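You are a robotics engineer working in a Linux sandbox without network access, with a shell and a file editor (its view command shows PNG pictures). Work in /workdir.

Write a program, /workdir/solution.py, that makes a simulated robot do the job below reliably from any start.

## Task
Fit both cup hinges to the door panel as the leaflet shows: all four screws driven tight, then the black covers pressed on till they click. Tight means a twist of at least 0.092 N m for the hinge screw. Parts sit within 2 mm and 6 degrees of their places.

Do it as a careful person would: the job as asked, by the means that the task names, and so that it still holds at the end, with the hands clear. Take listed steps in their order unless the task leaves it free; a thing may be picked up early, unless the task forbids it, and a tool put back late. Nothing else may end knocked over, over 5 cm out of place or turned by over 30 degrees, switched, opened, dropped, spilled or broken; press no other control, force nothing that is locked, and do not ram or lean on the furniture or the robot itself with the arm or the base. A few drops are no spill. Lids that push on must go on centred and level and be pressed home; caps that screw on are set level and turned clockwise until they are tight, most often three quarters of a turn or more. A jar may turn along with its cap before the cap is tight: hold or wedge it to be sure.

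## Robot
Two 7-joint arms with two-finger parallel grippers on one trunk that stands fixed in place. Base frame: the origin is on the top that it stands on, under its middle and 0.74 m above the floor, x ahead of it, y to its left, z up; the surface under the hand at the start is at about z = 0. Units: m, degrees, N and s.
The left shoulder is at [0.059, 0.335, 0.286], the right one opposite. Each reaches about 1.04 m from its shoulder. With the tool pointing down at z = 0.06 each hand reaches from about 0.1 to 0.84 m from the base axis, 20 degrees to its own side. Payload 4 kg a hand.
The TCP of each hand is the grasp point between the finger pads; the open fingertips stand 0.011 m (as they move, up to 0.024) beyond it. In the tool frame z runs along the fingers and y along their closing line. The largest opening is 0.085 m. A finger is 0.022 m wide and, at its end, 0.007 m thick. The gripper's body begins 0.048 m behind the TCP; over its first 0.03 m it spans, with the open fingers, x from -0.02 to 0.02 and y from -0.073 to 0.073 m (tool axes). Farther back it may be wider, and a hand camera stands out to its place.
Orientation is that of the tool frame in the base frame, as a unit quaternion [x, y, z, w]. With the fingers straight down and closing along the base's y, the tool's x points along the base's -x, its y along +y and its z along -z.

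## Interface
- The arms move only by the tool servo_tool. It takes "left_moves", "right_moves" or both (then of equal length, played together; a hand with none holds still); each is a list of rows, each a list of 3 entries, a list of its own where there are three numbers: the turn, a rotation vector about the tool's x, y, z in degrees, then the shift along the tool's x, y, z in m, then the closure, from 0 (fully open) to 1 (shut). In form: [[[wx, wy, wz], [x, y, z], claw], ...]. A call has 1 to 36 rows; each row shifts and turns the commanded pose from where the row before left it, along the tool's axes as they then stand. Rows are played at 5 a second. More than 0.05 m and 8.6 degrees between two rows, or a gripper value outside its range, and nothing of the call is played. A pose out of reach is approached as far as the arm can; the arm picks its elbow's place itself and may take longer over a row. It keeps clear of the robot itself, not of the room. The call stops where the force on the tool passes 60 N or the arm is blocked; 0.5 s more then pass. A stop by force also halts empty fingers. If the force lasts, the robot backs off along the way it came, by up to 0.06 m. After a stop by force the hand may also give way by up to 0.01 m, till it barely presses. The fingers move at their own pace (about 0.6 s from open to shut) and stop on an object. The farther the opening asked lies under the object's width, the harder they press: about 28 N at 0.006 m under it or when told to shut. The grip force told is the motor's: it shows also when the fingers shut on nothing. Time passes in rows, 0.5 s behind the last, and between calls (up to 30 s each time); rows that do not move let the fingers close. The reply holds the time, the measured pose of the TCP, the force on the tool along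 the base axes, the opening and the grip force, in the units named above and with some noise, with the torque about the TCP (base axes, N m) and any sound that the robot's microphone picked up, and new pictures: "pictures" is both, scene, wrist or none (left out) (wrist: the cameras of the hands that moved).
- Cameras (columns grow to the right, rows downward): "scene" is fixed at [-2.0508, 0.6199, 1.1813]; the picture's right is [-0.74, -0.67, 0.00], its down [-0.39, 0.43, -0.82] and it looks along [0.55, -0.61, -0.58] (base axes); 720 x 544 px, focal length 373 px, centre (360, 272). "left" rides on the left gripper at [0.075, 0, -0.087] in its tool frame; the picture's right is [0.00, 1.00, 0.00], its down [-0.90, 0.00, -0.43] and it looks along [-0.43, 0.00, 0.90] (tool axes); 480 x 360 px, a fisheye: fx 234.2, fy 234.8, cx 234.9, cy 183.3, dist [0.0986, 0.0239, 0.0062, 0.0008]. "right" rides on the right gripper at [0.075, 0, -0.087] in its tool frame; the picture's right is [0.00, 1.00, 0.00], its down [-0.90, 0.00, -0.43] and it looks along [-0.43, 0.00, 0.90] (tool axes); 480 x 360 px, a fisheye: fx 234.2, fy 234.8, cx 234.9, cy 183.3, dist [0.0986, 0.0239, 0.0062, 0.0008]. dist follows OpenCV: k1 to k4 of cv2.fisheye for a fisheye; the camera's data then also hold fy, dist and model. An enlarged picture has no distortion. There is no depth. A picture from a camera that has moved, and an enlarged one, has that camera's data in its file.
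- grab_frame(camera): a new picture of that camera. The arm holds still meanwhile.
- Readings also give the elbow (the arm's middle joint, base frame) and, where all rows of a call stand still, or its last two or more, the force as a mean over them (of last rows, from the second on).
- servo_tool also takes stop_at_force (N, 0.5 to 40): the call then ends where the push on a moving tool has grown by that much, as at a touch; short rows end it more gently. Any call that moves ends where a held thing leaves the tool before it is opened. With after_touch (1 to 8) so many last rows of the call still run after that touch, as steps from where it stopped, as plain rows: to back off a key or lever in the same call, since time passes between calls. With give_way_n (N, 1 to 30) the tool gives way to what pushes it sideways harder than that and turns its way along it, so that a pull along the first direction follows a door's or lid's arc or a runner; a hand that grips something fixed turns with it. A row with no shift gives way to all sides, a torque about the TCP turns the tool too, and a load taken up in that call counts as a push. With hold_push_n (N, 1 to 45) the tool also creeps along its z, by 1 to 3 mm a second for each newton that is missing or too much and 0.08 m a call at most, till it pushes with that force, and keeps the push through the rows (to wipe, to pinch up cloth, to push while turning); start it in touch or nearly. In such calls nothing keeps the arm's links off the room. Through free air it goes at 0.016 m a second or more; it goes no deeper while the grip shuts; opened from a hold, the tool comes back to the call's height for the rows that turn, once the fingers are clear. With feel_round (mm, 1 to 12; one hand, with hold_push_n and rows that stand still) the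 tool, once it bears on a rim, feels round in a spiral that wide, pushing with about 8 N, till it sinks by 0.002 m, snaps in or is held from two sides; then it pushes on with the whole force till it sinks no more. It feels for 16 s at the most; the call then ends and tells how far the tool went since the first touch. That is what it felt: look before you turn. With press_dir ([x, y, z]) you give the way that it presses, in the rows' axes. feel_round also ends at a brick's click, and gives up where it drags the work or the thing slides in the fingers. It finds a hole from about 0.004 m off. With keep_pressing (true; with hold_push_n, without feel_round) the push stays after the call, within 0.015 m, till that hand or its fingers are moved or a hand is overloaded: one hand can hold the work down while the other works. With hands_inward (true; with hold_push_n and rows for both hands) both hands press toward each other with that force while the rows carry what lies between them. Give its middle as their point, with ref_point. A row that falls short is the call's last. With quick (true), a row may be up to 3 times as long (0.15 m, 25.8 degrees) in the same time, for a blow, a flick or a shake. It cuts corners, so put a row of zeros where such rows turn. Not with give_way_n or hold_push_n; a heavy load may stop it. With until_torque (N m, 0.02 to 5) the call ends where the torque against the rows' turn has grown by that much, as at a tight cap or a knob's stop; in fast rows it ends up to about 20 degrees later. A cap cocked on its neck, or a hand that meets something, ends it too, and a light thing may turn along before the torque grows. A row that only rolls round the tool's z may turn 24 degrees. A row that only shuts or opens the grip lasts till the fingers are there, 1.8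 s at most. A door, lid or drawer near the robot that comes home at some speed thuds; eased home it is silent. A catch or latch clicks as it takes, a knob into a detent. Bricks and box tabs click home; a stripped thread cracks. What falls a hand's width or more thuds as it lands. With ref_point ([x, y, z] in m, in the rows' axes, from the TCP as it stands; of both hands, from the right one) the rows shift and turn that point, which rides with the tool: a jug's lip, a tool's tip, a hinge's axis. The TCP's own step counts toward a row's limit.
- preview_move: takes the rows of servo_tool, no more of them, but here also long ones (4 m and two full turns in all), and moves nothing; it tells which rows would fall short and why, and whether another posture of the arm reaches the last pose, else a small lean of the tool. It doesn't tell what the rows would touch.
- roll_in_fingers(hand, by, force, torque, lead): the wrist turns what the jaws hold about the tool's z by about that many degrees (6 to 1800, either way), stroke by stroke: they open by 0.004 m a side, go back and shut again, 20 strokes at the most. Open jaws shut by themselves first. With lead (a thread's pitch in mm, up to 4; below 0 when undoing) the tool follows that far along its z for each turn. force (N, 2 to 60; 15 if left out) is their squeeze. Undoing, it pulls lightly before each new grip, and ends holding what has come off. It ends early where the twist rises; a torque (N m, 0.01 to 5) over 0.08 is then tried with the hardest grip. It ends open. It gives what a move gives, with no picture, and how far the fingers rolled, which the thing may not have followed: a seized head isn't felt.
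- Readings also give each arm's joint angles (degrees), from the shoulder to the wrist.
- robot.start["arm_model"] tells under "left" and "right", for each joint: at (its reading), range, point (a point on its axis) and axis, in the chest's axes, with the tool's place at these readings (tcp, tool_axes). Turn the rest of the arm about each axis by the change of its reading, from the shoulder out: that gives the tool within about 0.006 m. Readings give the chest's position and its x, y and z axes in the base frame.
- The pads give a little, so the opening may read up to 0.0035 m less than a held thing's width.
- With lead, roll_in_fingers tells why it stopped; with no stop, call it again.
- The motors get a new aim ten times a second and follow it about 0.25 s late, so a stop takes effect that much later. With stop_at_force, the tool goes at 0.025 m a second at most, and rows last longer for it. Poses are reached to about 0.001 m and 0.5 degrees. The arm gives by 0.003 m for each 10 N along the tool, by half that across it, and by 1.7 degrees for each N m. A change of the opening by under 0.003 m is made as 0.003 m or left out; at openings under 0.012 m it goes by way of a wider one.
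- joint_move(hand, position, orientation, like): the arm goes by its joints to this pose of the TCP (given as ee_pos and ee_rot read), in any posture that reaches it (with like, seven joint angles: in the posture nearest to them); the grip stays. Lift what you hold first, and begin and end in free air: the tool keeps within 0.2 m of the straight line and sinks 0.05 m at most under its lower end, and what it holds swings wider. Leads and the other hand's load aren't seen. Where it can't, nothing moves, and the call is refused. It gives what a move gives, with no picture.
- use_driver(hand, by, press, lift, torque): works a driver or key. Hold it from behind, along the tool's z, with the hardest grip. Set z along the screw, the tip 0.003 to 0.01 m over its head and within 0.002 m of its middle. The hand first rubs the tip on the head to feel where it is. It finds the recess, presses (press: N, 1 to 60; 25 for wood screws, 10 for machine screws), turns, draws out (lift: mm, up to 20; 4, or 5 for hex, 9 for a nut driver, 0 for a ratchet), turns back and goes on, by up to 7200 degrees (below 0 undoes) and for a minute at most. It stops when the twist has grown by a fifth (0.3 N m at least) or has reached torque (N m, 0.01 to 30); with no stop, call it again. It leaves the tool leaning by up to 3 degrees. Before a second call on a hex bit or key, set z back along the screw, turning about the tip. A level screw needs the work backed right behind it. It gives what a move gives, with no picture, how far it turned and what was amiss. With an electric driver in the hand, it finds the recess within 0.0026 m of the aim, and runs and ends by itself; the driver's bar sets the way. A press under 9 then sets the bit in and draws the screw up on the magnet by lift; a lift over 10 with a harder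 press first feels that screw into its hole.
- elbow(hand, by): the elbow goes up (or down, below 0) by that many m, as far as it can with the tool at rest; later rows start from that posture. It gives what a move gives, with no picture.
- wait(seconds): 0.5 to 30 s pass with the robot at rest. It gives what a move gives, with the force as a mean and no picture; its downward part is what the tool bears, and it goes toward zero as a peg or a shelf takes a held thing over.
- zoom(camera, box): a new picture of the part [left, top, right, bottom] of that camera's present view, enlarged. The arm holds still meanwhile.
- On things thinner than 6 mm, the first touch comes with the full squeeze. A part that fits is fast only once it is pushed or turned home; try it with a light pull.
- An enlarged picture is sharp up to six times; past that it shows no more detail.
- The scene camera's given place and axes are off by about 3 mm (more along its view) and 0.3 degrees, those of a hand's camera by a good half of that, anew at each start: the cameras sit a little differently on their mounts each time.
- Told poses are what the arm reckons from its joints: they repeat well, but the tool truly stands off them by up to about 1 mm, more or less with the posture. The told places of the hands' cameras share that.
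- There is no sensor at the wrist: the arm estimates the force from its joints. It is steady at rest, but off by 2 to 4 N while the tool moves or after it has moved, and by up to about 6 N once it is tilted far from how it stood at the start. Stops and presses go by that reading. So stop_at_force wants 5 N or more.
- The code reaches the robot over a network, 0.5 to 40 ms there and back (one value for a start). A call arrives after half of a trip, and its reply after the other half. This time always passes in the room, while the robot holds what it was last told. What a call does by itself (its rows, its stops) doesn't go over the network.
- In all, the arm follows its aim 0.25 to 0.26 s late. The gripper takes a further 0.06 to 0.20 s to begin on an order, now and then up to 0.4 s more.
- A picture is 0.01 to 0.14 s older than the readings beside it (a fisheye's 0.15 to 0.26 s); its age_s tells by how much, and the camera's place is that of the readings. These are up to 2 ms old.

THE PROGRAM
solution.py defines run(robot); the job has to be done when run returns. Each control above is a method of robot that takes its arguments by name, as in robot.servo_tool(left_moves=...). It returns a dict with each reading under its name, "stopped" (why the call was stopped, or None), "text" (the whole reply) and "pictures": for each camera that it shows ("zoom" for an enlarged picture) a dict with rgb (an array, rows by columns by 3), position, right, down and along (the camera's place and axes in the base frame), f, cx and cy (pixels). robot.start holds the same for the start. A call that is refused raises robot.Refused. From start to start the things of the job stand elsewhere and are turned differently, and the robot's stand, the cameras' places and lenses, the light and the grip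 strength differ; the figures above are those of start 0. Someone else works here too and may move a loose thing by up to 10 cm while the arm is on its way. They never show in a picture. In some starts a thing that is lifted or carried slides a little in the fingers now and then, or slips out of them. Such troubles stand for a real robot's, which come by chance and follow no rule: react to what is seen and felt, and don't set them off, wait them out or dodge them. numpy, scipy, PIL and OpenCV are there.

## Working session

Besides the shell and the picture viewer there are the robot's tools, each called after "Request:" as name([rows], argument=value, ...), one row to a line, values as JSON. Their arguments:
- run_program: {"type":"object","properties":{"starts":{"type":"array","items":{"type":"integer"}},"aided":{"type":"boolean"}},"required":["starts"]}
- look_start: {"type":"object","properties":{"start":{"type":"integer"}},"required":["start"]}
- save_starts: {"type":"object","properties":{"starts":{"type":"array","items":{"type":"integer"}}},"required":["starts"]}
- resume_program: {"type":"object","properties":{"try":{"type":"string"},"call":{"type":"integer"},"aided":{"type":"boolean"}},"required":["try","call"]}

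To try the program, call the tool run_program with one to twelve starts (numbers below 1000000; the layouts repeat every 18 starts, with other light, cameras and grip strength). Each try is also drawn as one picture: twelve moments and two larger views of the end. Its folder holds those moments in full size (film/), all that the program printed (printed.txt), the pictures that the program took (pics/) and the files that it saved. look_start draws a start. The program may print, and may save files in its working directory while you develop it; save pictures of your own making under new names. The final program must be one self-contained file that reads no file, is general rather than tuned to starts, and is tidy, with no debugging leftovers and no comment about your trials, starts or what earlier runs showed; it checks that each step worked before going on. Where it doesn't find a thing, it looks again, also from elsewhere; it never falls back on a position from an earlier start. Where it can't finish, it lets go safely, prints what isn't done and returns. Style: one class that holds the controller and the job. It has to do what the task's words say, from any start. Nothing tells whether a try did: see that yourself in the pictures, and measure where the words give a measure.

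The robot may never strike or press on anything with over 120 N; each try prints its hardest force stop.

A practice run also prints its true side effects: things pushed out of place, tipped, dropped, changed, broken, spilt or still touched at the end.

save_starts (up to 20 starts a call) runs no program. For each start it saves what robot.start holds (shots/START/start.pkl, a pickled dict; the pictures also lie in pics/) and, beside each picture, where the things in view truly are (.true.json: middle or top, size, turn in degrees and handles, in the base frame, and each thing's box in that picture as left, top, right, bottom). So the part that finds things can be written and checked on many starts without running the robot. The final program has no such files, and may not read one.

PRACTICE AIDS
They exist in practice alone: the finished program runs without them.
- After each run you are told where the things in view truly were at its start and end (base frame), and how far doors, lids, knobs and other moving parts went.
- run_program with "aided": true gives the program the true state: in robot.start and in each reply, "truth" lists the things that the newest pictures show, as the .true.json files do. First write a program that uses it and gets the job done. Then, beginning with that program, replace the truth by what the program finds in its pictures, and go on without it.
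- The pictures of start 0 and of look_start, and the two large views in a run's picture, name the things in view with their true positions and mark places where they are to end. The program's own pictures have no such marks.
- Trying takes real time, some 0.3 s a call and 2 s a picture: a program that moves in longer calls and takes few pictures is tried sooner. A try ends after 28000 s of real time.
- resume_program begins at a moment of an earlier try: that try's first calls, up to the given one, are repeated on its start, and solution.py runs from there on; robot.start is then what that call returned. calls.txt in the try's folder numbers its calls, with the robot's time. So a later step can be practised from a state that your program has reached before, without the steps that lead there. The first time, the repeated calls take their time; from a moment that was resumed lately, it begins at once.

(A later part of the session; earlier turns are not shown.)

```bash
cd /workdir
cat src/f_job.py | sed -n 1,500p
```

```text
# ---------------------------------------------------------------- the robot at its job

class HingeFitter:
    """One hand works at a time while the other is parked. A step whose check fails is a setback;
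    it is then begun again from a new look, with other choices."""

    def __init__(self, robot):
        self.robot, self.state, self.sounds = robot, robot.start, ''
        self.arms = {hand: arm_model(robot.start, hand) for hand in HANDS}
        for arm, other in zip(self.arms.values(), reversed(self.arms.values())):
            arm.fence = boxes_of([Item(model=UPPER_ARM, frame=placed(other.shoulder * [1, 1, 0]))])
        self.lens = {hand: as_view(robot.start['pictures'][hand], np.eye(4)) for hand in HANDS}
        self.mount = {hand: inverse(self.tool(hand)) @ told_camera(robot.start['pictures'][hand]) for hand in HANDS}
        self.claw = {hand: 0.0 for hand in HANDS}
        self.hand, self.awake, self.parked, self.load = HANDS[0], False, False, None
        self.things, self.missed_at, self.mirages, self.dead_ends = [], [], [], []
        self.stand = self.add(STAND, np.eye(4))
        self.wall = self.add(WALL, placed((0.565, 0, 0)))
        self.unseen = self.add(UNSEEN, placed((0, 1.2, 0)))
        self.panel = self.driver = self.block = None
        self.cups = [Item(name=f'the {side} hinge', seat=placed((x * MM, y * MM, CUP_FLOOR)), hinge=None, cover=None,
                          presses=0) for side, (x, y) in zip(('right', 'left'), CUPS)]
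        self.holes = [Item(name=f'the {side} screw of {cup.name}', cup=cup, y=y, screw=None,
                           tried=False, driven=False, tight=False)
                      for cup in self.cups for side, y in zip(('right', 'left'), HOLES_Y)]
        self.setbacks, self.dice = 0, np.random.default_rng(0)

    # ------------------------------------------------------------ readings and what is known

    def call(self, name, **arguments):
        try:
            reply = getattr(self.robot, name)(**arguments)
        except self.robot.Refused as refusal:
            raise Trouble(f'{name} was refused: {refusal}')
        if 'left_ee_pos' in reply:
            self.state = reply
        self.sounds += str(reply.get('heard') or '')
        return reply

    def reading(self, name, hand=None):
        return np.array(self.state[f'{hand or self.hand}_{name}'])

    def late(self):
        return self.state['time'] > TIME_LIMIT

    def tool(self, hand=None):
        frame = placed(self.reading('ee_pos', hand))
        frame[:3, :3] = Rotation.from_quat(self.reading('ee_rot', hand)).as_matrix()
        return frame

    def joints(self, hand=None):
        return np.radians(self.reading('joint angles', hand))

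    def add(self, model, frame, score=1.0, certain=True):
        """Notes a thing. Its seat is its frame on the panel once it is fitted there."""
        self.things.append(Item(model=model, frame=frame, score=score, certain=certain, seat=None,
                                examined=False, moves=0, misses=0))
        return self.things[-1]

    def miss(self, thing, point):
        """Forgets a thing, which is to be looked for round a point."""
        self.things.remove(thing)
        self.missed_at.append(point[:2])

    def loose(self, model):
        return [thing for thing in self.things if thing.model.name == model.name and thing.seat is None]

    @staticmethod
    def promise(part):
        return part.score * 0.4 ** part.misses

    def fitted(self):
        return [thing for thing in self.things if thing.seat is not None]

    def fix(self, thing, seat):
        thing.frame, thing.seat = self.panel.frame @ seat, seat

    def move_panel(self, frame):
        self.panel.frame = frame
        for thing in self.fitted():
            self.fix(thing, thing.seat)

    def move_block(self, frame):
        self.block.frame, self.driver.frame = frame, frame @ DRIVER.rest

    @staticmethod
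    def flange(cup, y=0.0):
        """The frame on the panel's face under a point of a hinge's flange."""
        return cup.seat @ placed((FLANGE_X * MM, y * MM, PANEL_TOP - CUP_FLOOR))

    def mouth(self, hole):
        return (self.panel.frame @ self.flange(hole.cup, hole.y))[:3, 3]

    def obstacles(self, *spared):
        """The boxes of all that stands about, but for faint sightings."""
        spared += (self.load.thing,) if self.load else ()
        return boxes_of(thing for thing in self.things if thing not in spared and thing.certain)

    def screens(self, *spared):
        """The boxes of what is tall enough to hide a part from a camera."""
        tall = (HINGE, PANEL, SCREW_BLOCK, DRIVER, BLOCK, RACK, LEAFLET, STAND)
        return boxes_of(thing for thing in self.things if thing.model in tall and thing not in spared)

    def spheres(self, hand):
        """The room that a hand takes as it is now."""
        spheres = hand_spheres(min(self.reading('opening', hand), 0.085))
        if self.load and hand == self.hand:
            return np.vstack([spheres, load_spheres(self.load.thing.model, self.load.hold)])
        return spheres

    def pads(self):
        return [(fingers(round(self.reading('opening') / MM)), self.tool())]

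    def in_hand(self):
        return [(self.load.thing.model, self.tool() @ self.load.hold)] if self.load else []

    # ------------------------------------------------------------ moving

    def rows(self, frames):
        steps = [inverse(first) @ second for first, second in zip([self.tool(), *frames], frames)]
        return [[Rotation.from_matrix(step[:3, :3]).as_rotvec(degrees=True).tolist(), step[:3, 3].tolist(),
                 self.claw[self.hand]] for step in steps]

    def play(self, frames, **options):
        """Takes the tool through frames and lets it come to rest. Tells whether a wanted touch
        ended the move."""
        rows, stopped = self.rows([*frames, frames[-1], frames[-1]]), None
        while rows and not stopped:
            stopped = self.call('servo_tool', **{f'{self.hand}_moves': rows[:36]}, **options)['stopped']
            rows = rows[36:]
        if stopped:
            self.call('wait', seconds=0.6)
        if self.load and self.reading('opening') < self.load.grasp.width - 4 * MM:
            thing, self.load = self.load.thing, None
            self.miss(thing, self.tool()[:3, 3])
            raise Trouble(f'the {thing.model.name} slipped out of the fingers')
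        if stopped and not self.load and 'left the tool' in stopped:
            return self.slide(frames[-1], 6 * MM, **options)  # it was only something that the fingertips pressed on
        if stopped and not options:
            raise Trouble(f'a move was stopped: {stopped}')
        return bool(stopped)

    def slide(self, frame, step=0.02, **options):
        return self.play(between(self.tool(), frame, step), **options)

    def rise(self, height, step=0.015):
        self.slide(shifted(self.tool(), UP * height), step)

    def feel(self, height, force=8, step=4 * MM):
        """Goes straight up or down until it touches or has come that far. Tells whether it touched."""
        return self.slide(shifted(self.tool(), UP * height), step, stop_at_force=force)

    def settle(self, frame, point, tolerance):
        """Goes to a frame and corrects until a point of the tool is where that frame puts it."""
        self.slide(frame, 0.012)
        for _ in range(10):
            error = apply(frame, point) - apply(self.tool(), point)
            if np.linalg.norm(error * [1, 1, 0.3]) < tolerance:
                break
            self.slide(shifted(self.tool(), 0.6 * error))

    def grip(self, opening):
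        claw = float(np.clip(1 - opening / 0.085, 0, 1))
        if claw != self.claw[self.hand]:
            self.claw[self.hand] = claw
            self.play([self.tool()])

    def would_fall_short(self, frames):
        rows = self.rows([*frames[5:-1:len(frames) // 36 + 1], frames[-1]])
        return f'{self.hand} hand would fall short' in self.call('preview_move', **{f'{self.hand}_moves': rows})

    def travel(self, goal):
        """Takes the hand to a frame by a way that is clear."""
        way = route(self.arms[self.hand], self.joints(), self.tool(), goal, self.spheres(self.hand), self.obstacles())
        if way and not self.would_fall_short(way.frames):
            self.parked = False
            for leg in (way.frames[5:6], way.frames[6:-5], [goal]):
                corners = [self.tool(), *leg]
                if not alike(corners[0], corners[-1], 3 * MM, 2):
                    self.play([frame for a, b in zip(corners, corners[1:]) for frame in between(a, b, 0.035, 8)])
        if not alike(self.tool(), goal, 8 * MM, 4):
            self.dead_ends.append(goal)
            raise Trouble('the arm has no clear way to its goal')

    def raise_elbow(self):
        """Undoes the sideways drift of the elbow that long moves leave behind."""
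        shoulder_bend, swivel = np.degrees(self.joints()[1:3])
        if 30 < abs(swivel) and (shoulder_bend > 0 or abs(swivel) < 60):
            self.call('elbow', hand=self.hand, by=0.2)

    def park(self):
        """Takes the hand up and aside, and leaves the arm in its plain posture."""
        if self.parked:
            return
        shoulder, bearing = self.arms[self.hand].shoulder * [1, 1, 0], 55 * SIDE[self.hand]
        frame = tool_frames([*shoulder + 0.36 * direction(bearing) + 0.35 * UP, bearing + 180, 0])
        try:
            self.travel(frame)
            self.raise_elbow()
        except Trouble:
            self.feel(0.36 - self.tool()[2, 3], 15, 0.03)
            outward = (self.tool()[:3, 3] - shoulder) * [1, 1, 0]
            self.slide(shifted(self.tool(), 0.3 * unit(outward) - outward), 0.03)
        for higher in (0, 0.01, 0.02, 0.03):
            if not alike(self.tool(), frame, 0.04, 5) or np.abs(self.joints()[[2, 4]]).max() > 0.6:
                with suppress(Trouble):
                    self.call('joint_move', hand=self.hand, position=(frame[:3, 3] + UP * higher).tolist(),
                              orientation=Rotation.from_matrix(frame[:3, :3]).as_quat().tolist(),
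                              like=[-bearing, 10, 0, 90, 0, 80, 0])
                    break
        self.parked = alike(self.tool(), frame, 0.04, 5)
        if not self.parked:
            raise Trouble('the arm could not be parked')

    def use(self, hand):
        if hand != self.hand:
            self.park()
            self.hand = hand

    def choose(self, options):
        """The cheapest option whose hand can go through all its stops. An option has a hand, a cost
        and stops (frame, spheres, boxes). After setbacks the costs are shaken, to try other ways."""
        best, ways, found = None, {}, 0
        for option in options:
            option.total = option.cost + (option.hand != self.hand) * 0.4 + self.dice.random() * min(self.setbacks, 4) * 0.3
        for option in sorted(options, key=lambda option: option.total):
            if found >= 4 or len(ways) > 80 or best and option.total > best.total - 0.3:
                break
            joints, frame, key = self.joints(option.hand), self.tool(option.hand), option.hand.encode()
            for goal, spheres, boxes in option.stops:
                key += goal.tobytes()
                if key not in ways:
                    ways[key] = route(self.arms[option.hand], joints, frame, goal, spheres, boxes)
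                if ways[key] is None:
                    break
                option.total += ways[key].cost + 3 * sum(alike(goal, end, 0.015, 8) for end in self.dead_ends)
                joints, frame = ways[key].joints, goal
            else:
                found += 1
                best = option if best is None or option.total < best.total else best
        return best

    def plan(self, options):
        """Chooses among options; if none can be reached, again from a better posture."""
        if not self.load:
            self.raise_elbow()
        option = self.choose(options)
        if options and not option:
            self.raise_elbow() if self.load else self.park()
            option = self.choose(options)
        return option

    # ------------------------------------------------------------ seeing

    def camera(self):
        return self.tool() @ self.mount[self.hand]

    def overview(self):
        """The upper part of the hand camera's picture, where the fingers are not in the way."""
        picture = self.call('grab_frame', camera=self.hand)['pictures'][self.hand]
        return as_view({**picture, 'rgb': picture['rgb'][:205]}, self.camera(), self.in_hand())

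    def closeup(self, point, size, in_front=None):
        """An enlarged picture that reaches by size to all sides of a point."""
        local, lens = apply(inverse(self.camera()), point), self.lens[self.hand]
        pixels = lens_pixels(lens, (local[:2] + circle(2 * size, corners=4)) / local[2])
        corners = np.clip([pixels.min(0), pixels.max(0)], 0, lens.rgb.shape[1::-1])
        picture = self.call('zoom', camera=self.hand, box=[int(value) for value in corners.flat])['pictures']['zoom']
        return as_view(picture, self.camera(), self.pads() + self.in_hand() if in_front is None else in_front)

    def calibrate(self):
        """Finds how far the camera sits off its told place, from where it shows the open pads."""
        for _ in range(4):
            tool, model = self.tool(), fingers(round(self.reading('opening') / MM, 1))
            views = [self.closeup(apply(tool, (0.011, side * 0.0455, -0.007)), 0.02, ()) for side in (-1, 1)]
            shifts = (grid((8, 8, 8), 1) * [1, 0.7, 1.4] * MM) @ tool[:3, :3].T
            frame, score = best_guess(model, shifted(tool, shifts), views, 'xyz', (5, 2, 1), axes=tool)
            if score > 0.2:
                self.mount[self.hand] = inverse(frame) @ self.camera()
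                return
            self.slide(turned(tool, 20 * SIDE[self.hand]))  # for another light and background

    def look_at(self, point, distances, slant, yaws, leans=(0, 12, -12, 25, -25, 40)):
        """Brings a camera to one of the distances from a point, which it then sees at a slant
        from the fingers' direction. Of the leans of its sight line, small ones are preferred."""
        ray, options, boxes = np.array([-np.sin(np.radians(slant)), 0, np.cos(np.radians(slant))]), [], self.obstacles()
        sights, screens = list(product(distances, yaws, leans)), self.screens()
        for hand in (self.hand,) if self.load else HANDS:
            eye, spheres = self.mount[hand][:3, 3], self.spheres(hand)
            frames = np.array([tool_frames([*point, yaw, slant + lean]) @ placed(-eye - distance * ray)
                               for distance, yaw, lean in sights])
            costs = strain(self.arms[hand], frames[:, None], spheres + [0, 0, 0, 0.015], boxes)
            options += [Item(hand=hand, stops=[(frame, spheres, boxes)],
                             cost=cost + (lean / 20) ** 2 + 3 * (distance / distances[0] - 1)
                             + 3 * screened(point + UP * 5 * MM, apply(frame, eye), screens, 2 * MM))
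                        for frame, cost, (distance, _, lean) in zip(frames, costs, sights) if cost < np.inf]
        option = self.plan(options)
        if option is None:
            raise Trouble('no camera can be brought over the place')
        self.use(option.hand)
        self.travel(option.stops[0][0])

    def look_over(self, point):
        self.look_at(np.array([*point[:2], 0]), (0.41, 0.46, 0.58), 8, range(0, 360, 90))
        if not self.load:
            self.grip(0.085)
        return self.overview()

    def find(self, model, spots, level, step, sure):
        """Looks down on one spot after another until a large thing shows. Gives its frame and the views."""
        views = []
        for spot in spots:
            views.append(self.look_over(spot))
            centre = np.array([*spot[:2], 0])
            guesses = scan(model, [placed(centre, yaw) for yaw in range(-60, 61, 4)], views[-1],
                           placed(centre + UP * level), 0.25, step, 4)
            frame, score = best_fit(refine(model, guess, views[-1:], blurs=(2, 1)) for guess in guesses)
            if score > sure:
                return frame, views
        raise Trouble(f'the {model.name} was not found')

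    def find_panel(self, spots):
        frame, views = self.find(PANEL, spots, PANEL_TOP, 3 * MM, 0.38)
        self.panel = self.panel or self.add(PANEL, frame)
        self.move_panel(frame)
        return views

    def find_furnishings(self, views):
        """Finds what stands round the panel, and frees the room that was unseen until then."""
        centre = self.panel.frame[:3, 3]
        leaflets = [placed(centre + (0.17, 0, 0), yaw, 36.2) for yaw in (-4, 0, 4)]
        fits = {LEAFLET: sweep(LEAFLET, leaflets, views, (0.1, 0.15, 0)),
                RACK: sweep(RACK, [placed(centre + (0.03, -0.43, 0))], views, (0.12, 0.12, 0)),
                SCREW_BLOCK: sweep(SCREW_BLOCK, [placed(centre - (0.19, 0, 0))], views, (0.07, 0.12, 0)),
                DRIVER: orange_handle(placed(centre + (0.05, 0.22, 0)) @ DRIVER.rest, views, 0.15)}
        if min(score for _, score in fits.values()) < 0.11:
            raise Trouble('not all that stands round the panel was found')
        things = {model: self.add(model, frame) for model, (frame, _) in fits.items()}
        self.driver = things[DRIVER]
        self.block = self.add(BLOCK, footing(DRIVER, self.driver.frame))
        both = joined([(BLOCK, np.eye(4)), (DRIVER, DRIVER.rest)], UP * 0.1, 1)
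        self.move_block(best_guess(both, shifted(self.block.frame, grid((0.02, 0.02, 0), 2 * MM)), views, 'xy', (2, 1), share=0)[0])
        self.add(HAND_TOOLS, self.block.frame)
        self.wall.frame = placed((things[LEAFLET].frame[0, 3] + 0.19, 0, 0))
        self.unseen.frame = placed((0, things[RACK].frame[1, 3] - 0.1, 0))

    def tiles(self, point):
        """Enlarged pictures that cover the table round a point, with their middles."""
        centres = [np.array([*point[:2] + shift, 0]) for shift in (*rectangle(0.16, 0.16), np.zeros(2))]
        return [(self.closeup(centre, 0.105), centre) for centre in centres]

    def supports(self, model, point, eye, doubt=0.0):
        """Where a part may rest, on a cover, the panel or the table, that is seen at a point."""
        def foot(height):
            return eye + (point - eye) * (eye[2] - height - model.level) / (eye[2] - point[2]) - UP * model.level

        feet = []
        for thing in self.loose(COVER) * (model is SCREW) + [self.panel]:
            corner = thing.model.boxes[0][1]
            spot = foot(thing.frame[2, 3] + corner[2])
            outside = (np.abs(apply(inverse(thing.frame), spot)) - corner)[:2].max()
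            feet += [spot] * bool(outside <= doubt)
            if outside <= -doubt:
                return feet
        return feet + [foot(0)]

    def on_rim(self, point, margin):
        """Whether a point is at an edge of the panel or at one of its cups."""
        local = apply(inverse(self.panel.frame), point)[:2]
        return (abs((np.abs(local) - PANEL.boxes[0][1][:2]).max()) < margin
                or min(np.linalg.norm(local - cup.seat[:2, 3]) for cup in self.cups) < 0.026 + margin)

    def in_bore(self, point):
        """Whether a point is over one of the panel's cups or holes."""
        bores = [((self.panel.frame @ cup.seat)[:3, 3], 0.02) for cup in self.cups]
        bores += [(self.mouth(hole), 4.5 * MM) for hole in self.holes]
        return any(np.linalg.norm((point - centre)[:2]) < radius for centre, radius in bores)

    def twins(self, model, frame):
        """The known loose parts of a kind that are where the frame puts one."""
        return [thing for thing in self.loose(model) if same_place(model, frame, thing.model, thing.frame)]

    def is_fitted(self, model, frame):
        """Whether a sighting is of a part that is fitted already."""
        return any(thing.model.name == model.name and same_place(model, frame, thing.model, thing.frame)
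                   for thing in self.fitted())

    def note(self, model, frame, score, doubtful, eye, screens, margin):
        """Keeps a sighting of a loose part, unless something known stands there."""
        point = footing(model, frame)[:3, 3] + UP * model.level
        if (screened(point, eye, boxes_of(screens), margin) or self.is_fitted(model, frame)
                or not -0.07 < point[0] < self.wall.frame[0, 3]):
            return
        score *= 0.6 ** (doubtful + sum(kind is model and same_place(model, frame, kind, place) for kind, place in self.mirages))
        certain, twins = score > 0.14 and not (doubtful and model is SCREW), self.twins(model, frame)
        if not twins:
            self.add(model, frame, score, certain)
        elif score > twins[0].score:
            vars(twins[0]).update(model=model, frame=frame, score=score, certain=certain)

    def find_parts(self, tiles, hinges):
        """Notes the hinges, of the given models, and the covers and screws that the tiles show."""
        screens = [thing for thing in self.things if thing is not self.panel
                   and not any(thing in self.loose(model) for model in (HINGE, COVER, SCREW))]
        for models in (hinges, [COVER]):
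            wanted = 2 - sum(thing.model is models[0] for thing in self.fitted())
            for model, (view, centre) in product(models * (wanted > 0), tiles):
                eye = view.frame[:3, 3]
                for guess in sightings(model, centre, 0, view, 0.1, MM, 5):
                    point = footing(model, guess)[:3, 3]
                    guess = shifted(guess, self.supports(model, point + UP * model.level, eye)[0] - point)
                    frame, score = all_round(model, *refine(model, guess, [view], blurs=(2, 1), share=1), view)
                    if score > 0.14:
                        self.note(model, frame, score if score > 0.24 else score / 2,
                                  self.on_rim(footing(model, frame)[:3, 3], 0.01), eye, screens, -2 * MM)
            for thing in sorted(self.loose(models[0]), key=self.promise, reverse=True)[wanted:]:
                self.things.remove(thing)
            screens += self.loose(HINGE)
        for view, centre in tiles:
            eye = view.frame[:3, 3]
            for point, strength in specks(view, centre + UP * SCREW.level, 0.12):
                foot = self.supports(SCREW, point, eye)[0]
                doubtful = self.on_rim(foot, 0.01) or screened(point, eye, boxes_of(self.loose(COVER)), 4 * MM)
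                if not self.in_bore(foot):
                    self.note(SCREW, placed(foot) @ SCREW.rest, strength, doubtful, eye, screens, 2 * MM)

    def survey_spots(self):
        y, shake = self.panel.frame[1, 3], self.dice.uniform(-0.02, 0.02, 2) * min(self.setbacks, 2)
        return [shake + spot for spot in ((0.42, y + 0.11), (0.12, y + 0.11), (0.12, y - 0.21), (0.42, y - 0.21))]

    def survey(self):
        views, tiles = self.find_panel([(0.36, y) for y in (0.15, 0.5, -0.2, 0.7, -0.5)]), []
        x, y = self.panel.frame[:2, 3]
        views.append(self.look_over((min(x + 0.05, 0.42), y + 0.24)))
        for spot in self.survey_spots():
            views.append(self.look_over(spot))
            tiles += self.tiles(spot)
        views.append(self.look_over((min(x + 0.03, 0.42), y - 0.4)))
        self.move_panel(refine(PANEL, self.panel.frame, views, blurs=(2, 1), share=0)[0])
        self.find_furnishings(views)
        self.find_parts(tiles, [HINGE])

    def search(self, spots):
        """Looks for loose parts round the spots, from well over whatever may stand there."""
        if self.tool()[2, 3] < 0.15:
            self.feel(0.05)
        tiles = []
        for spot in spots:
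            self.look_over(spot)
            tiles += self.tiles(spot)
        self.find_parts(tiles, HINGES)

    def match_screw(self, middle, view):
        """The frame and agreement of a loose screw. It lies on something, leans in a free hole,
        or has come to stand on one of its ends."""
        feet = self.supports(SCREW, middle, view.frame[:3, 3], 0.01)
        fits = [match(SCREW, placed(foot) @ SCREW.rest, view, 0.017) for foot in feet]
        upright = [match(model, placed(foot) @ model.rest, view, 0.017) for foot in feet for model in UPRIGHT_SCREWS]
        fits += [(frame, 0.85 * score) for frame, score in upright if score > 0.24 and not self.in_bore(frame[:3, 3])]
        fits += [leaning_screw(model, self.mouth(hole), view) for hole in self.holes for model in LEANING_SCREWS
                 if hole.cup.hinge and not hole.screw and np.linalg.norm(self.mouth(hole) - middle) < 0.02]
        return best_fit((frame, score * (glitter(view, frame) > 0.04)) for frame, score in fits)

    def locate(self, thing):
        """Takes a close look at a loose part. Tells whether it shows. If not, it is forgotten,
        unless the last close look showed it: then it may just be hidden from here."""
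        model, middle = thing.model, apply(thing.frame, thing.model.middle)
        view = self.closeup(middle, model.size)
        frame, score = self.match_screw(middle, view) if model is SCREW else match_askew(model, thing.frame, view)
        if score > model.sure and not self.is_fitted(model, frame):
            for twin in set(self.twins(model, frame)) - {thing}:
                self.things.remove(twin)
            vars(thing).update(frame=frame, score=1.0, certain=True, examined=True)
            return True
        if thing.examined:
            thing.misses, thing.examined = thing.misses + 1, False
            self.dead_ends.append(self.tool())
            return False
        self.mirages.append((model, thing.frame))
        if thing.certain:
            self.miss(thing, middle)
        else:
            self.things.remove(thing)
        return False

    def locate_driver(self):
        """Takes a close look at the driver's top from over it. Tells whether it is there."""
        view = self.closeup(apply(self.driver.frame, UP * 0.19), DRIVER.size)
        frame, score = match(DRIVER, self.driver.frame, view, 0.02)
        there = score > DRIVER.sure and orange_handle(frame, [view], 0)[1] > 0.15
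        if not there:
            frame, _ = orange_handle(self.driver.frame, [self.look_over(self.driver.frame[:3, 3])], 0.13)
        self.move_block(footing(DRIVER, frame))
        return there

    def locate_panel(self, seat):
        """Corrects the panel's place from a close look at one of its seats."""
        point, parts = seat[:3, 3], [(PANEL, np.eye(4))] + [(thing.model, thing.seat) for thing in self.fitted()]
```

```bash
cd /workdir && cat src/e_room.py
```

```text
# ---------------------------------------------------------------- room to move

def hand_spheres(opening):
    """Spheres (x, y, z, radius) in the tool's frame that fill the fingers, wrist and camera."""
    half, end = opening / MM / 2, pad_end(opening) / MM
    finger = [(x, half + 3.5, end - back, 3.5) for x in (-7.5, 0, 7.5) for back in (3.5, 11, 19, 27)]
    finger += [(0, half + 8, end - 32, 10), (0, half + 18, end - 48, 15), (0, half / 2 + 8, end - 62, 20),
               (0, half / 2 + 40, -72, 16)]
    body = [(0, 0, -100, 39), (0, 0, -130, 42), (0, 0, -165, 45), (0, 0, -200, 45), (0, 0, -235, 45),
            (0, 0, -270, 46), (0, 0, -310, 55), (82, 0, -102, 25), (50, 0, -125, 25)]
    return np.array(finger + [(x, -y, z, radius) for x, y, z, radius in finger] + body) * MM


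def load_spheres(model, hold):
    """Points all over a held thing's boxes, as spheres in the tool's frame."""
    points = [point for low, high in model.boxes for point in
              product(*[np.linspace(a, b, int((b - a) / 0.025) + 2) for a, b in zip(low, high)])]
    return np.column_stack([apply(hold, points), np.zeros(len(points))])


def carried(frames, spheres):
    """The spheres of a tool at each of its frames."""
    centres = spheres[:, :3] @ frames[..., :3, :3].swapaxes(-1, -2) + frames[..., None, :3, 3]
    return np.concatenate([centres, np.broadcast_to(spheres[:, 3:], centres.shape[:-1] + (1,))], -1)


def link_spheres(shoulder, elbow, wrist):
    """Spheres along the upper arm and the forearm."""
    centres = np.stack([a + (b - a) * part for a, b in ((shoulder, elbow), (elbow, wrist))
                        for part in (0.4, 0.6, 0.8, 1.0)], -2)
    return np.concatenate([centres, np.full(centres.shape[:-1] + (1,), 0.048)], -1)


def boxes_of(things):
    return [(shifted(thing.frame, thing.frame[:3, :3] @ (low + high) / 2), (high - low) / 2)
            for thing in things for low, high in thing.model.boxes]


def gaps(spheres, boxes, margin):
    """How far each sphere is from the nearest box; boxes over margin below it don't count."""
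    flat = spheres.reshape(-1, 4)
    result, lowest = np.full(len(flat), 1.0), flat[:, 2] - flat[:, 3] - margin
    for frame, half in boxes:
        near = np.flatnonzero(lowest < frame[2, 3] + np.abs(frame[2, :3]) @ half)
        outside = np.abs((flat[near, :3] - frame[:3, 3]) @ frame[:3, :3]) - half
        distance = np.linalg.norm(np.maximum(outside, 0), axis=1) + np.minimum(outside.max(1, initial=-1), 0)
        result[near] = np.minimum(result[near], distance - flat[near, 3])
    return result.reshape(spheres.shape[:-1])


def screened(point, eye, boxes, margin):
    """Whether one of the boxes, grown by the margin, holds a point or hides it from the eye."""
    bodies = [np.column_stack([np.vstack([np.eye(3), -np.eye(3)]), -np.tile(half + margin, 2)]) @ inverse(frame)
              for frame, half in boxes]
    return hidden(point[None], eye, bodies)[0]


def strain(arm, frames, spheres, boxes):
    """The cost of each row of tool frames for an arm with its elbow up: infinite where one of them
    is out of reach or has no room, and high near the limits of the joints."""
    upper, fore, last = arm.lengths
    wrist = frames[..., :3, 3] - last * frames[..., :3, 2]
    reach, along = np.linalg.norm(wrist - arm.shoulder, axis=-1, keepdims=True), unit(wrist - arm.shoulder)
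    foot = np.minimum((upper ** 2 - fore ** 2 + reach ** 2) / (2 * reach), upper)
    elbow = arm.shoulder + along * foot + unit(UP - along * along[..., 2:]) * np.sqrt(upper ** 2 - foot ** 2)
    forearm = np.einsum('...i,...ij', unit(wrist - elbow), frames[..., :3, :3])
    bend, roll, reach = np.degrees(np.arccos(forearm[..., 2])), np.abs(heading(forearm)), reach[..., 0]
    cost = (((reach - 0.5) / 0.22) ** 4 + (np.maximum(roll - 135, 0) / 30) ** 2
            + (np.maximum(np.abs(bend - 62) - 35, 0) / 18) ** 2)
    cost = np.where((reach > 0.26) & (reach < 0.715) & (bend < 120), cost, np.inf).max(1)
    near = np.isfinite(cost)
    spheres = np.concatenate([carried(frames[near], spheres), link_spheres(arm.shoulder, elbow[near], wrist[near])], 2)
    gap = gaps(spheres, boxes + arm.fence, 0).min((1, 2), initial=1)
    cost[near] += np.where(gap < 0, np.inf, 3 * np.maximum(1 - gap / (8 * MM), 0) ** 2)
    return cost


def path(centre, start, goal, height, bend, haste, count):
    """Tool poses from start to goal: up to the height, across, and down again. With bend they go
    round the centre, with haste the tool hangs straight on the way. The first and the last five
    are on the upright legs."""
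    ends = np.array([start, goal])
    ends[:, 2] = np.maximum(ends[:, 2], height)
    across, offsets = np.linspace(*ends, count + 1), ends[:, :2] - centre[:2]
    part = np.linspace(0, 1, count + 1) ** (1 + haste)
    across[:, 4] = start[4] * part[::-1] + goal[4] * part
    if bend:
        radius = np.linspace(*np.linalg.norm(offsets, axis=1), count + 1)
        angle = np.radians(np.linspace(*heading(offsets), count + 1))
        across[:, :2] = centre[:2] + (radius * [np.cos(angle), np.sin(angle)]).T
    return np.vstack([np.linspace(start, ends[0], 6)[:-1], across, np.linspace(ends[1], goal, 6)[1:]])


def route(arm, joints, start, goal, spheres, boxes):
    """The best way between two tool frames that keeps the arm inside its limits and clear of
    the boxes: its frames, its cost and the joint angles at its end. None if there is no way.
    Wrist and links that are near a box at the start need only come no nearer."""
    start, goal = tool_pose(start), tool_pose(goal)
    turn = wrap(goal[3] - start[3])
    for winding in (turn, turn - np.copysign(360, turn)):
        goal[3] = start[3] + winding
        count = int(max(np.linalg.norm(goal[:3] - start[:3]) / 0.025, np.linalg.norm(goal[3:] - start[3:]) / 7.5)) + 1
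        poses = np.array([path(arm.shoulder, start, goal, min(start[2], goal[2]) + rise, bend, haste, count)
                          for rise in (0, 0.025, 0.06, 0.12, 0.2, 0.3) for bend in (True, False)
                          for haste in ((0, 2) if max(abs(start[4]), abs(goal[4])) > 30 and count > 8 else (0,))])
        frames = tool_frames(poses)
        angles, places, misses = follow(arm, np.tile(joints, (len(poses), 1)), frames)
        slack = np.degrees(np.minimum(angles - arm.limits[:, 0], arm.limits[:, 1] - angles)).min(2)
        able = (slack >= min(3, slack[0, 0] - 0.5)).all(1) & (misses[:, 1:] < 0.01).all(1)
        if not able.any():
            continue
        frames, angles, slack = frames[able], angles[able], slack[able]
        links = link_spheres(arm.shoulder, places[able][..., 3, :], places[able][..., 5, :])
        body = np.concatenate([carried(frames, spheres), links], 2)
        gap = gaps(body, boxes + arm.fence, 0.025)
        margins = np.minimum(np.minimum(np.arange(count + 1), np.arange(count, -1, -1)) + 1, 4) * 3 * MM
        needed = np.concatenate([[min(gap[0, 0].min() - MM, 0)] * 5, margins, [0] * 5])[:, None]
        needed = np.where(body[0, 0, :, 3] > 0.03, np.minimum(needed, gap[0, 0] - MM), needed)
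        cost = (np.linalg.norm(np.diff(frames[..., :3, 3], axis=1), axis=2).sum(1)
                + 0.05 * np.abs(np.diff(angles, axis=1)).sum((1, 2))
                + 0.5 * np.maximum(1 - gap[:, 5:-5].min((1, 2)) / 0.025, 0)
                + np.maximum(1 - slack[:, 5:].min(1) / 20, 0) ** 2 + 2 * np.maximum(1 - slack[:, -1] / 25, 0) ** 2
                + (angles[:, -1, 2] / 1.5) ** 4 + 3 * np.clip(1 - angles[:, 5:, 5].min(1) / 0.4, 0, 1) ** 2)
        cost[(gap < needed).any((1, 2))] = np.inf
        if np.isfinite(cost.min()):
            return Item(frames=frames[cost.argmin()], cost=cost.min(), joints=angles[cost.argmin(), -1])
    return None


# ---------------------------------------------------------------- ways to hold the parts

def grasp(model, point, yaw, pitch, spot, width, opening, cost, final=True):
    """A hold in which a point of the resting part, given from its place on the table, lies at a
    spot of the tool. Only a final one serves to fit the part; the others can set it aside."""
    hold = placed(spot) @ inverse(tool_frames([*point, yaw, pitch])) @ model.rest
    return Item(hold=hold, spot=np.array(spot), width=width * MM, opening=opening * MM, cost=cost, final=final)


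def low_spot(depth, pitch, width, aside=0):
    """The spot of the pads that lies depth over their lowest point: at their end or corner."""
    inset = depth / (abs(np.sin(np.radians(pitch))) + np.cos(np.radians(pitch)))
    return np.array([-np.sign(pitch) * (11 - inset) if pitch else aside, 0, pad_end(width * MM) / MM - inset]) * MM


PITCHES = (0, 20, -20, 40, -35, 60)
HEAD = SCREW.rest[:3, 3]

# A part is approached from and lifted to its hover. In the fingers it is looked at in its details
# (point, size); it may have slid down by its play, swung between the pads, and moved with its freedom.
vars(HINGE).update(hover=0.065, details=[((0, 0, 0.008), 0.05)], play=0.046, swing=28, freedom='xyzY', grasps=[
    grasp(HINGE, (POST_X * MM, 0, 0.042), yaw + skew, pitch, (0, 0, 0.01), width, 38,
          abs(yaw) / 150 + abs(pitch) / 25 + abs(skew) / 8, not skew)
    for yaw, width in ((0, 16.9), (90, 12.7), (-90, 12.7), (180, 16.9)) for pitch in PITCHES for skew in (0, -22, 22)])
vars(COVER).update(hover=0.04, details=[((0, 0, 0.006), 0.04)], play=0.008, swing=0, freedom='xyzY', grasps=[
    grasp(COVER, UP * 5 * MM, yaw + skew, pitch, low_spot(3.5 if pitch else 3, pitch, width), width,
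          width + 19 + abs(skew) / 4, abs(pitch) / 40 + abs(skew) / 10, width == 66 and not pitch)
    for yaw, width in ((0, 66), (90, 23), (-90, 23), (180, 66)) for pitch in PITCHES
    for skew in ((0,) if width == 66 else (0, -25, 25))])
vars(DRIVER).update(
    hover=0.09, details=[((0, 0, 0.06), 0.05), ((0, 0, 0.205), 0.04)], play=0.024, swing=0, freedom='xyzXY',
    grasps=[grasp(DRIVER, UP * 0.205, yaw, 0, (-2 * MM, 0, 0), 42, 72, 0) for yaw in (0, 180)])
vars(SCREW).update(hover=0.03, details=[(SCREW.middle, 0.02)], play=0.004, swing=0, freedom='yzX', grasps=[
    *[grasp(SCREW, HEAD, 0, pitch, low_spot(3.9, pitch, 8.9), 8.9, 20, abs(pitch - 62) / 20) for pitch in (54, 62, 70)],
    *[grasp(SCREW, HEAD, yaw, 0, low_spot(3.6, 0, 8.9, aside), 8.9, 18, 0.4, False)
      for yaw in (0, 180) for aside in (-7, 7)],
    *[grasp(SCREW, HEAD, yaw + skew, pitch, low_spot(3.6, pitch, 8.9), 8.9, 18 + abs(skew) / 5,
            abs(pitch) / 40 + (skew / 22) ** 2, False)
      for yaw in (0, 180) for pitch in PITCHES for skew in (0, -15, 15, -30, 30, -45, 45)],
    *[grasp(SCREW, UP * 3.5 * MM, yaw + skew, pitch, low_spot(3, pitch, 16.5), 16.5, 27,
            2 + abs(pitch) / 30 + abs(skew) / 6, False)
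      for yaw in (-90, 90) for pitch in PITCHES[:5] for skew in (0, -12, 12, -25, 25)]])


def fallen_hinge(pitch, face):
    """A hinge that has tipped over, so that a face of its post is on top. It is taken by the post."""
    model = lying(HINGE, pitch, (face, 0, 35), size=0.065, hover=0.05)
    post = apply(model.rest, (POST_X * MM, 0, 0.045))
    model.grasps = [grasp(model, post, yaw, lean, low_spot(5, lean, 16.9), 16.9, 34, 0.3 - abs(lean) / 200)
                    for yaw in (0, 180) for lean in (0, 25, -25, 45, -45, 60)]
    return model


# A fallen hinge lies flat on one of two sides, or with one of its ends up on something.
HINGES = [HINGE] + [fallen_hinge(pitch + tilt, face) for tilt in (0, 15, -15)
                    for pitch, face in ((91, 3.65), (-109.5, 16.35))]

# Offsets that are tried in turn. A screw may sit deeper between the pads than the camera can tell,
# and a cover only goes on within about a millimetre of its place.
SCREW_AIMS = np.array([(x, 0, 0) for x in (0, 0.5, 1.5)]) * MM
COVER_AIMS = np.array([(x - 0.4, y, 0) for y in (0, 1.2, -1.2) for x in (0, -1.2, 1.2)]) * MM
```

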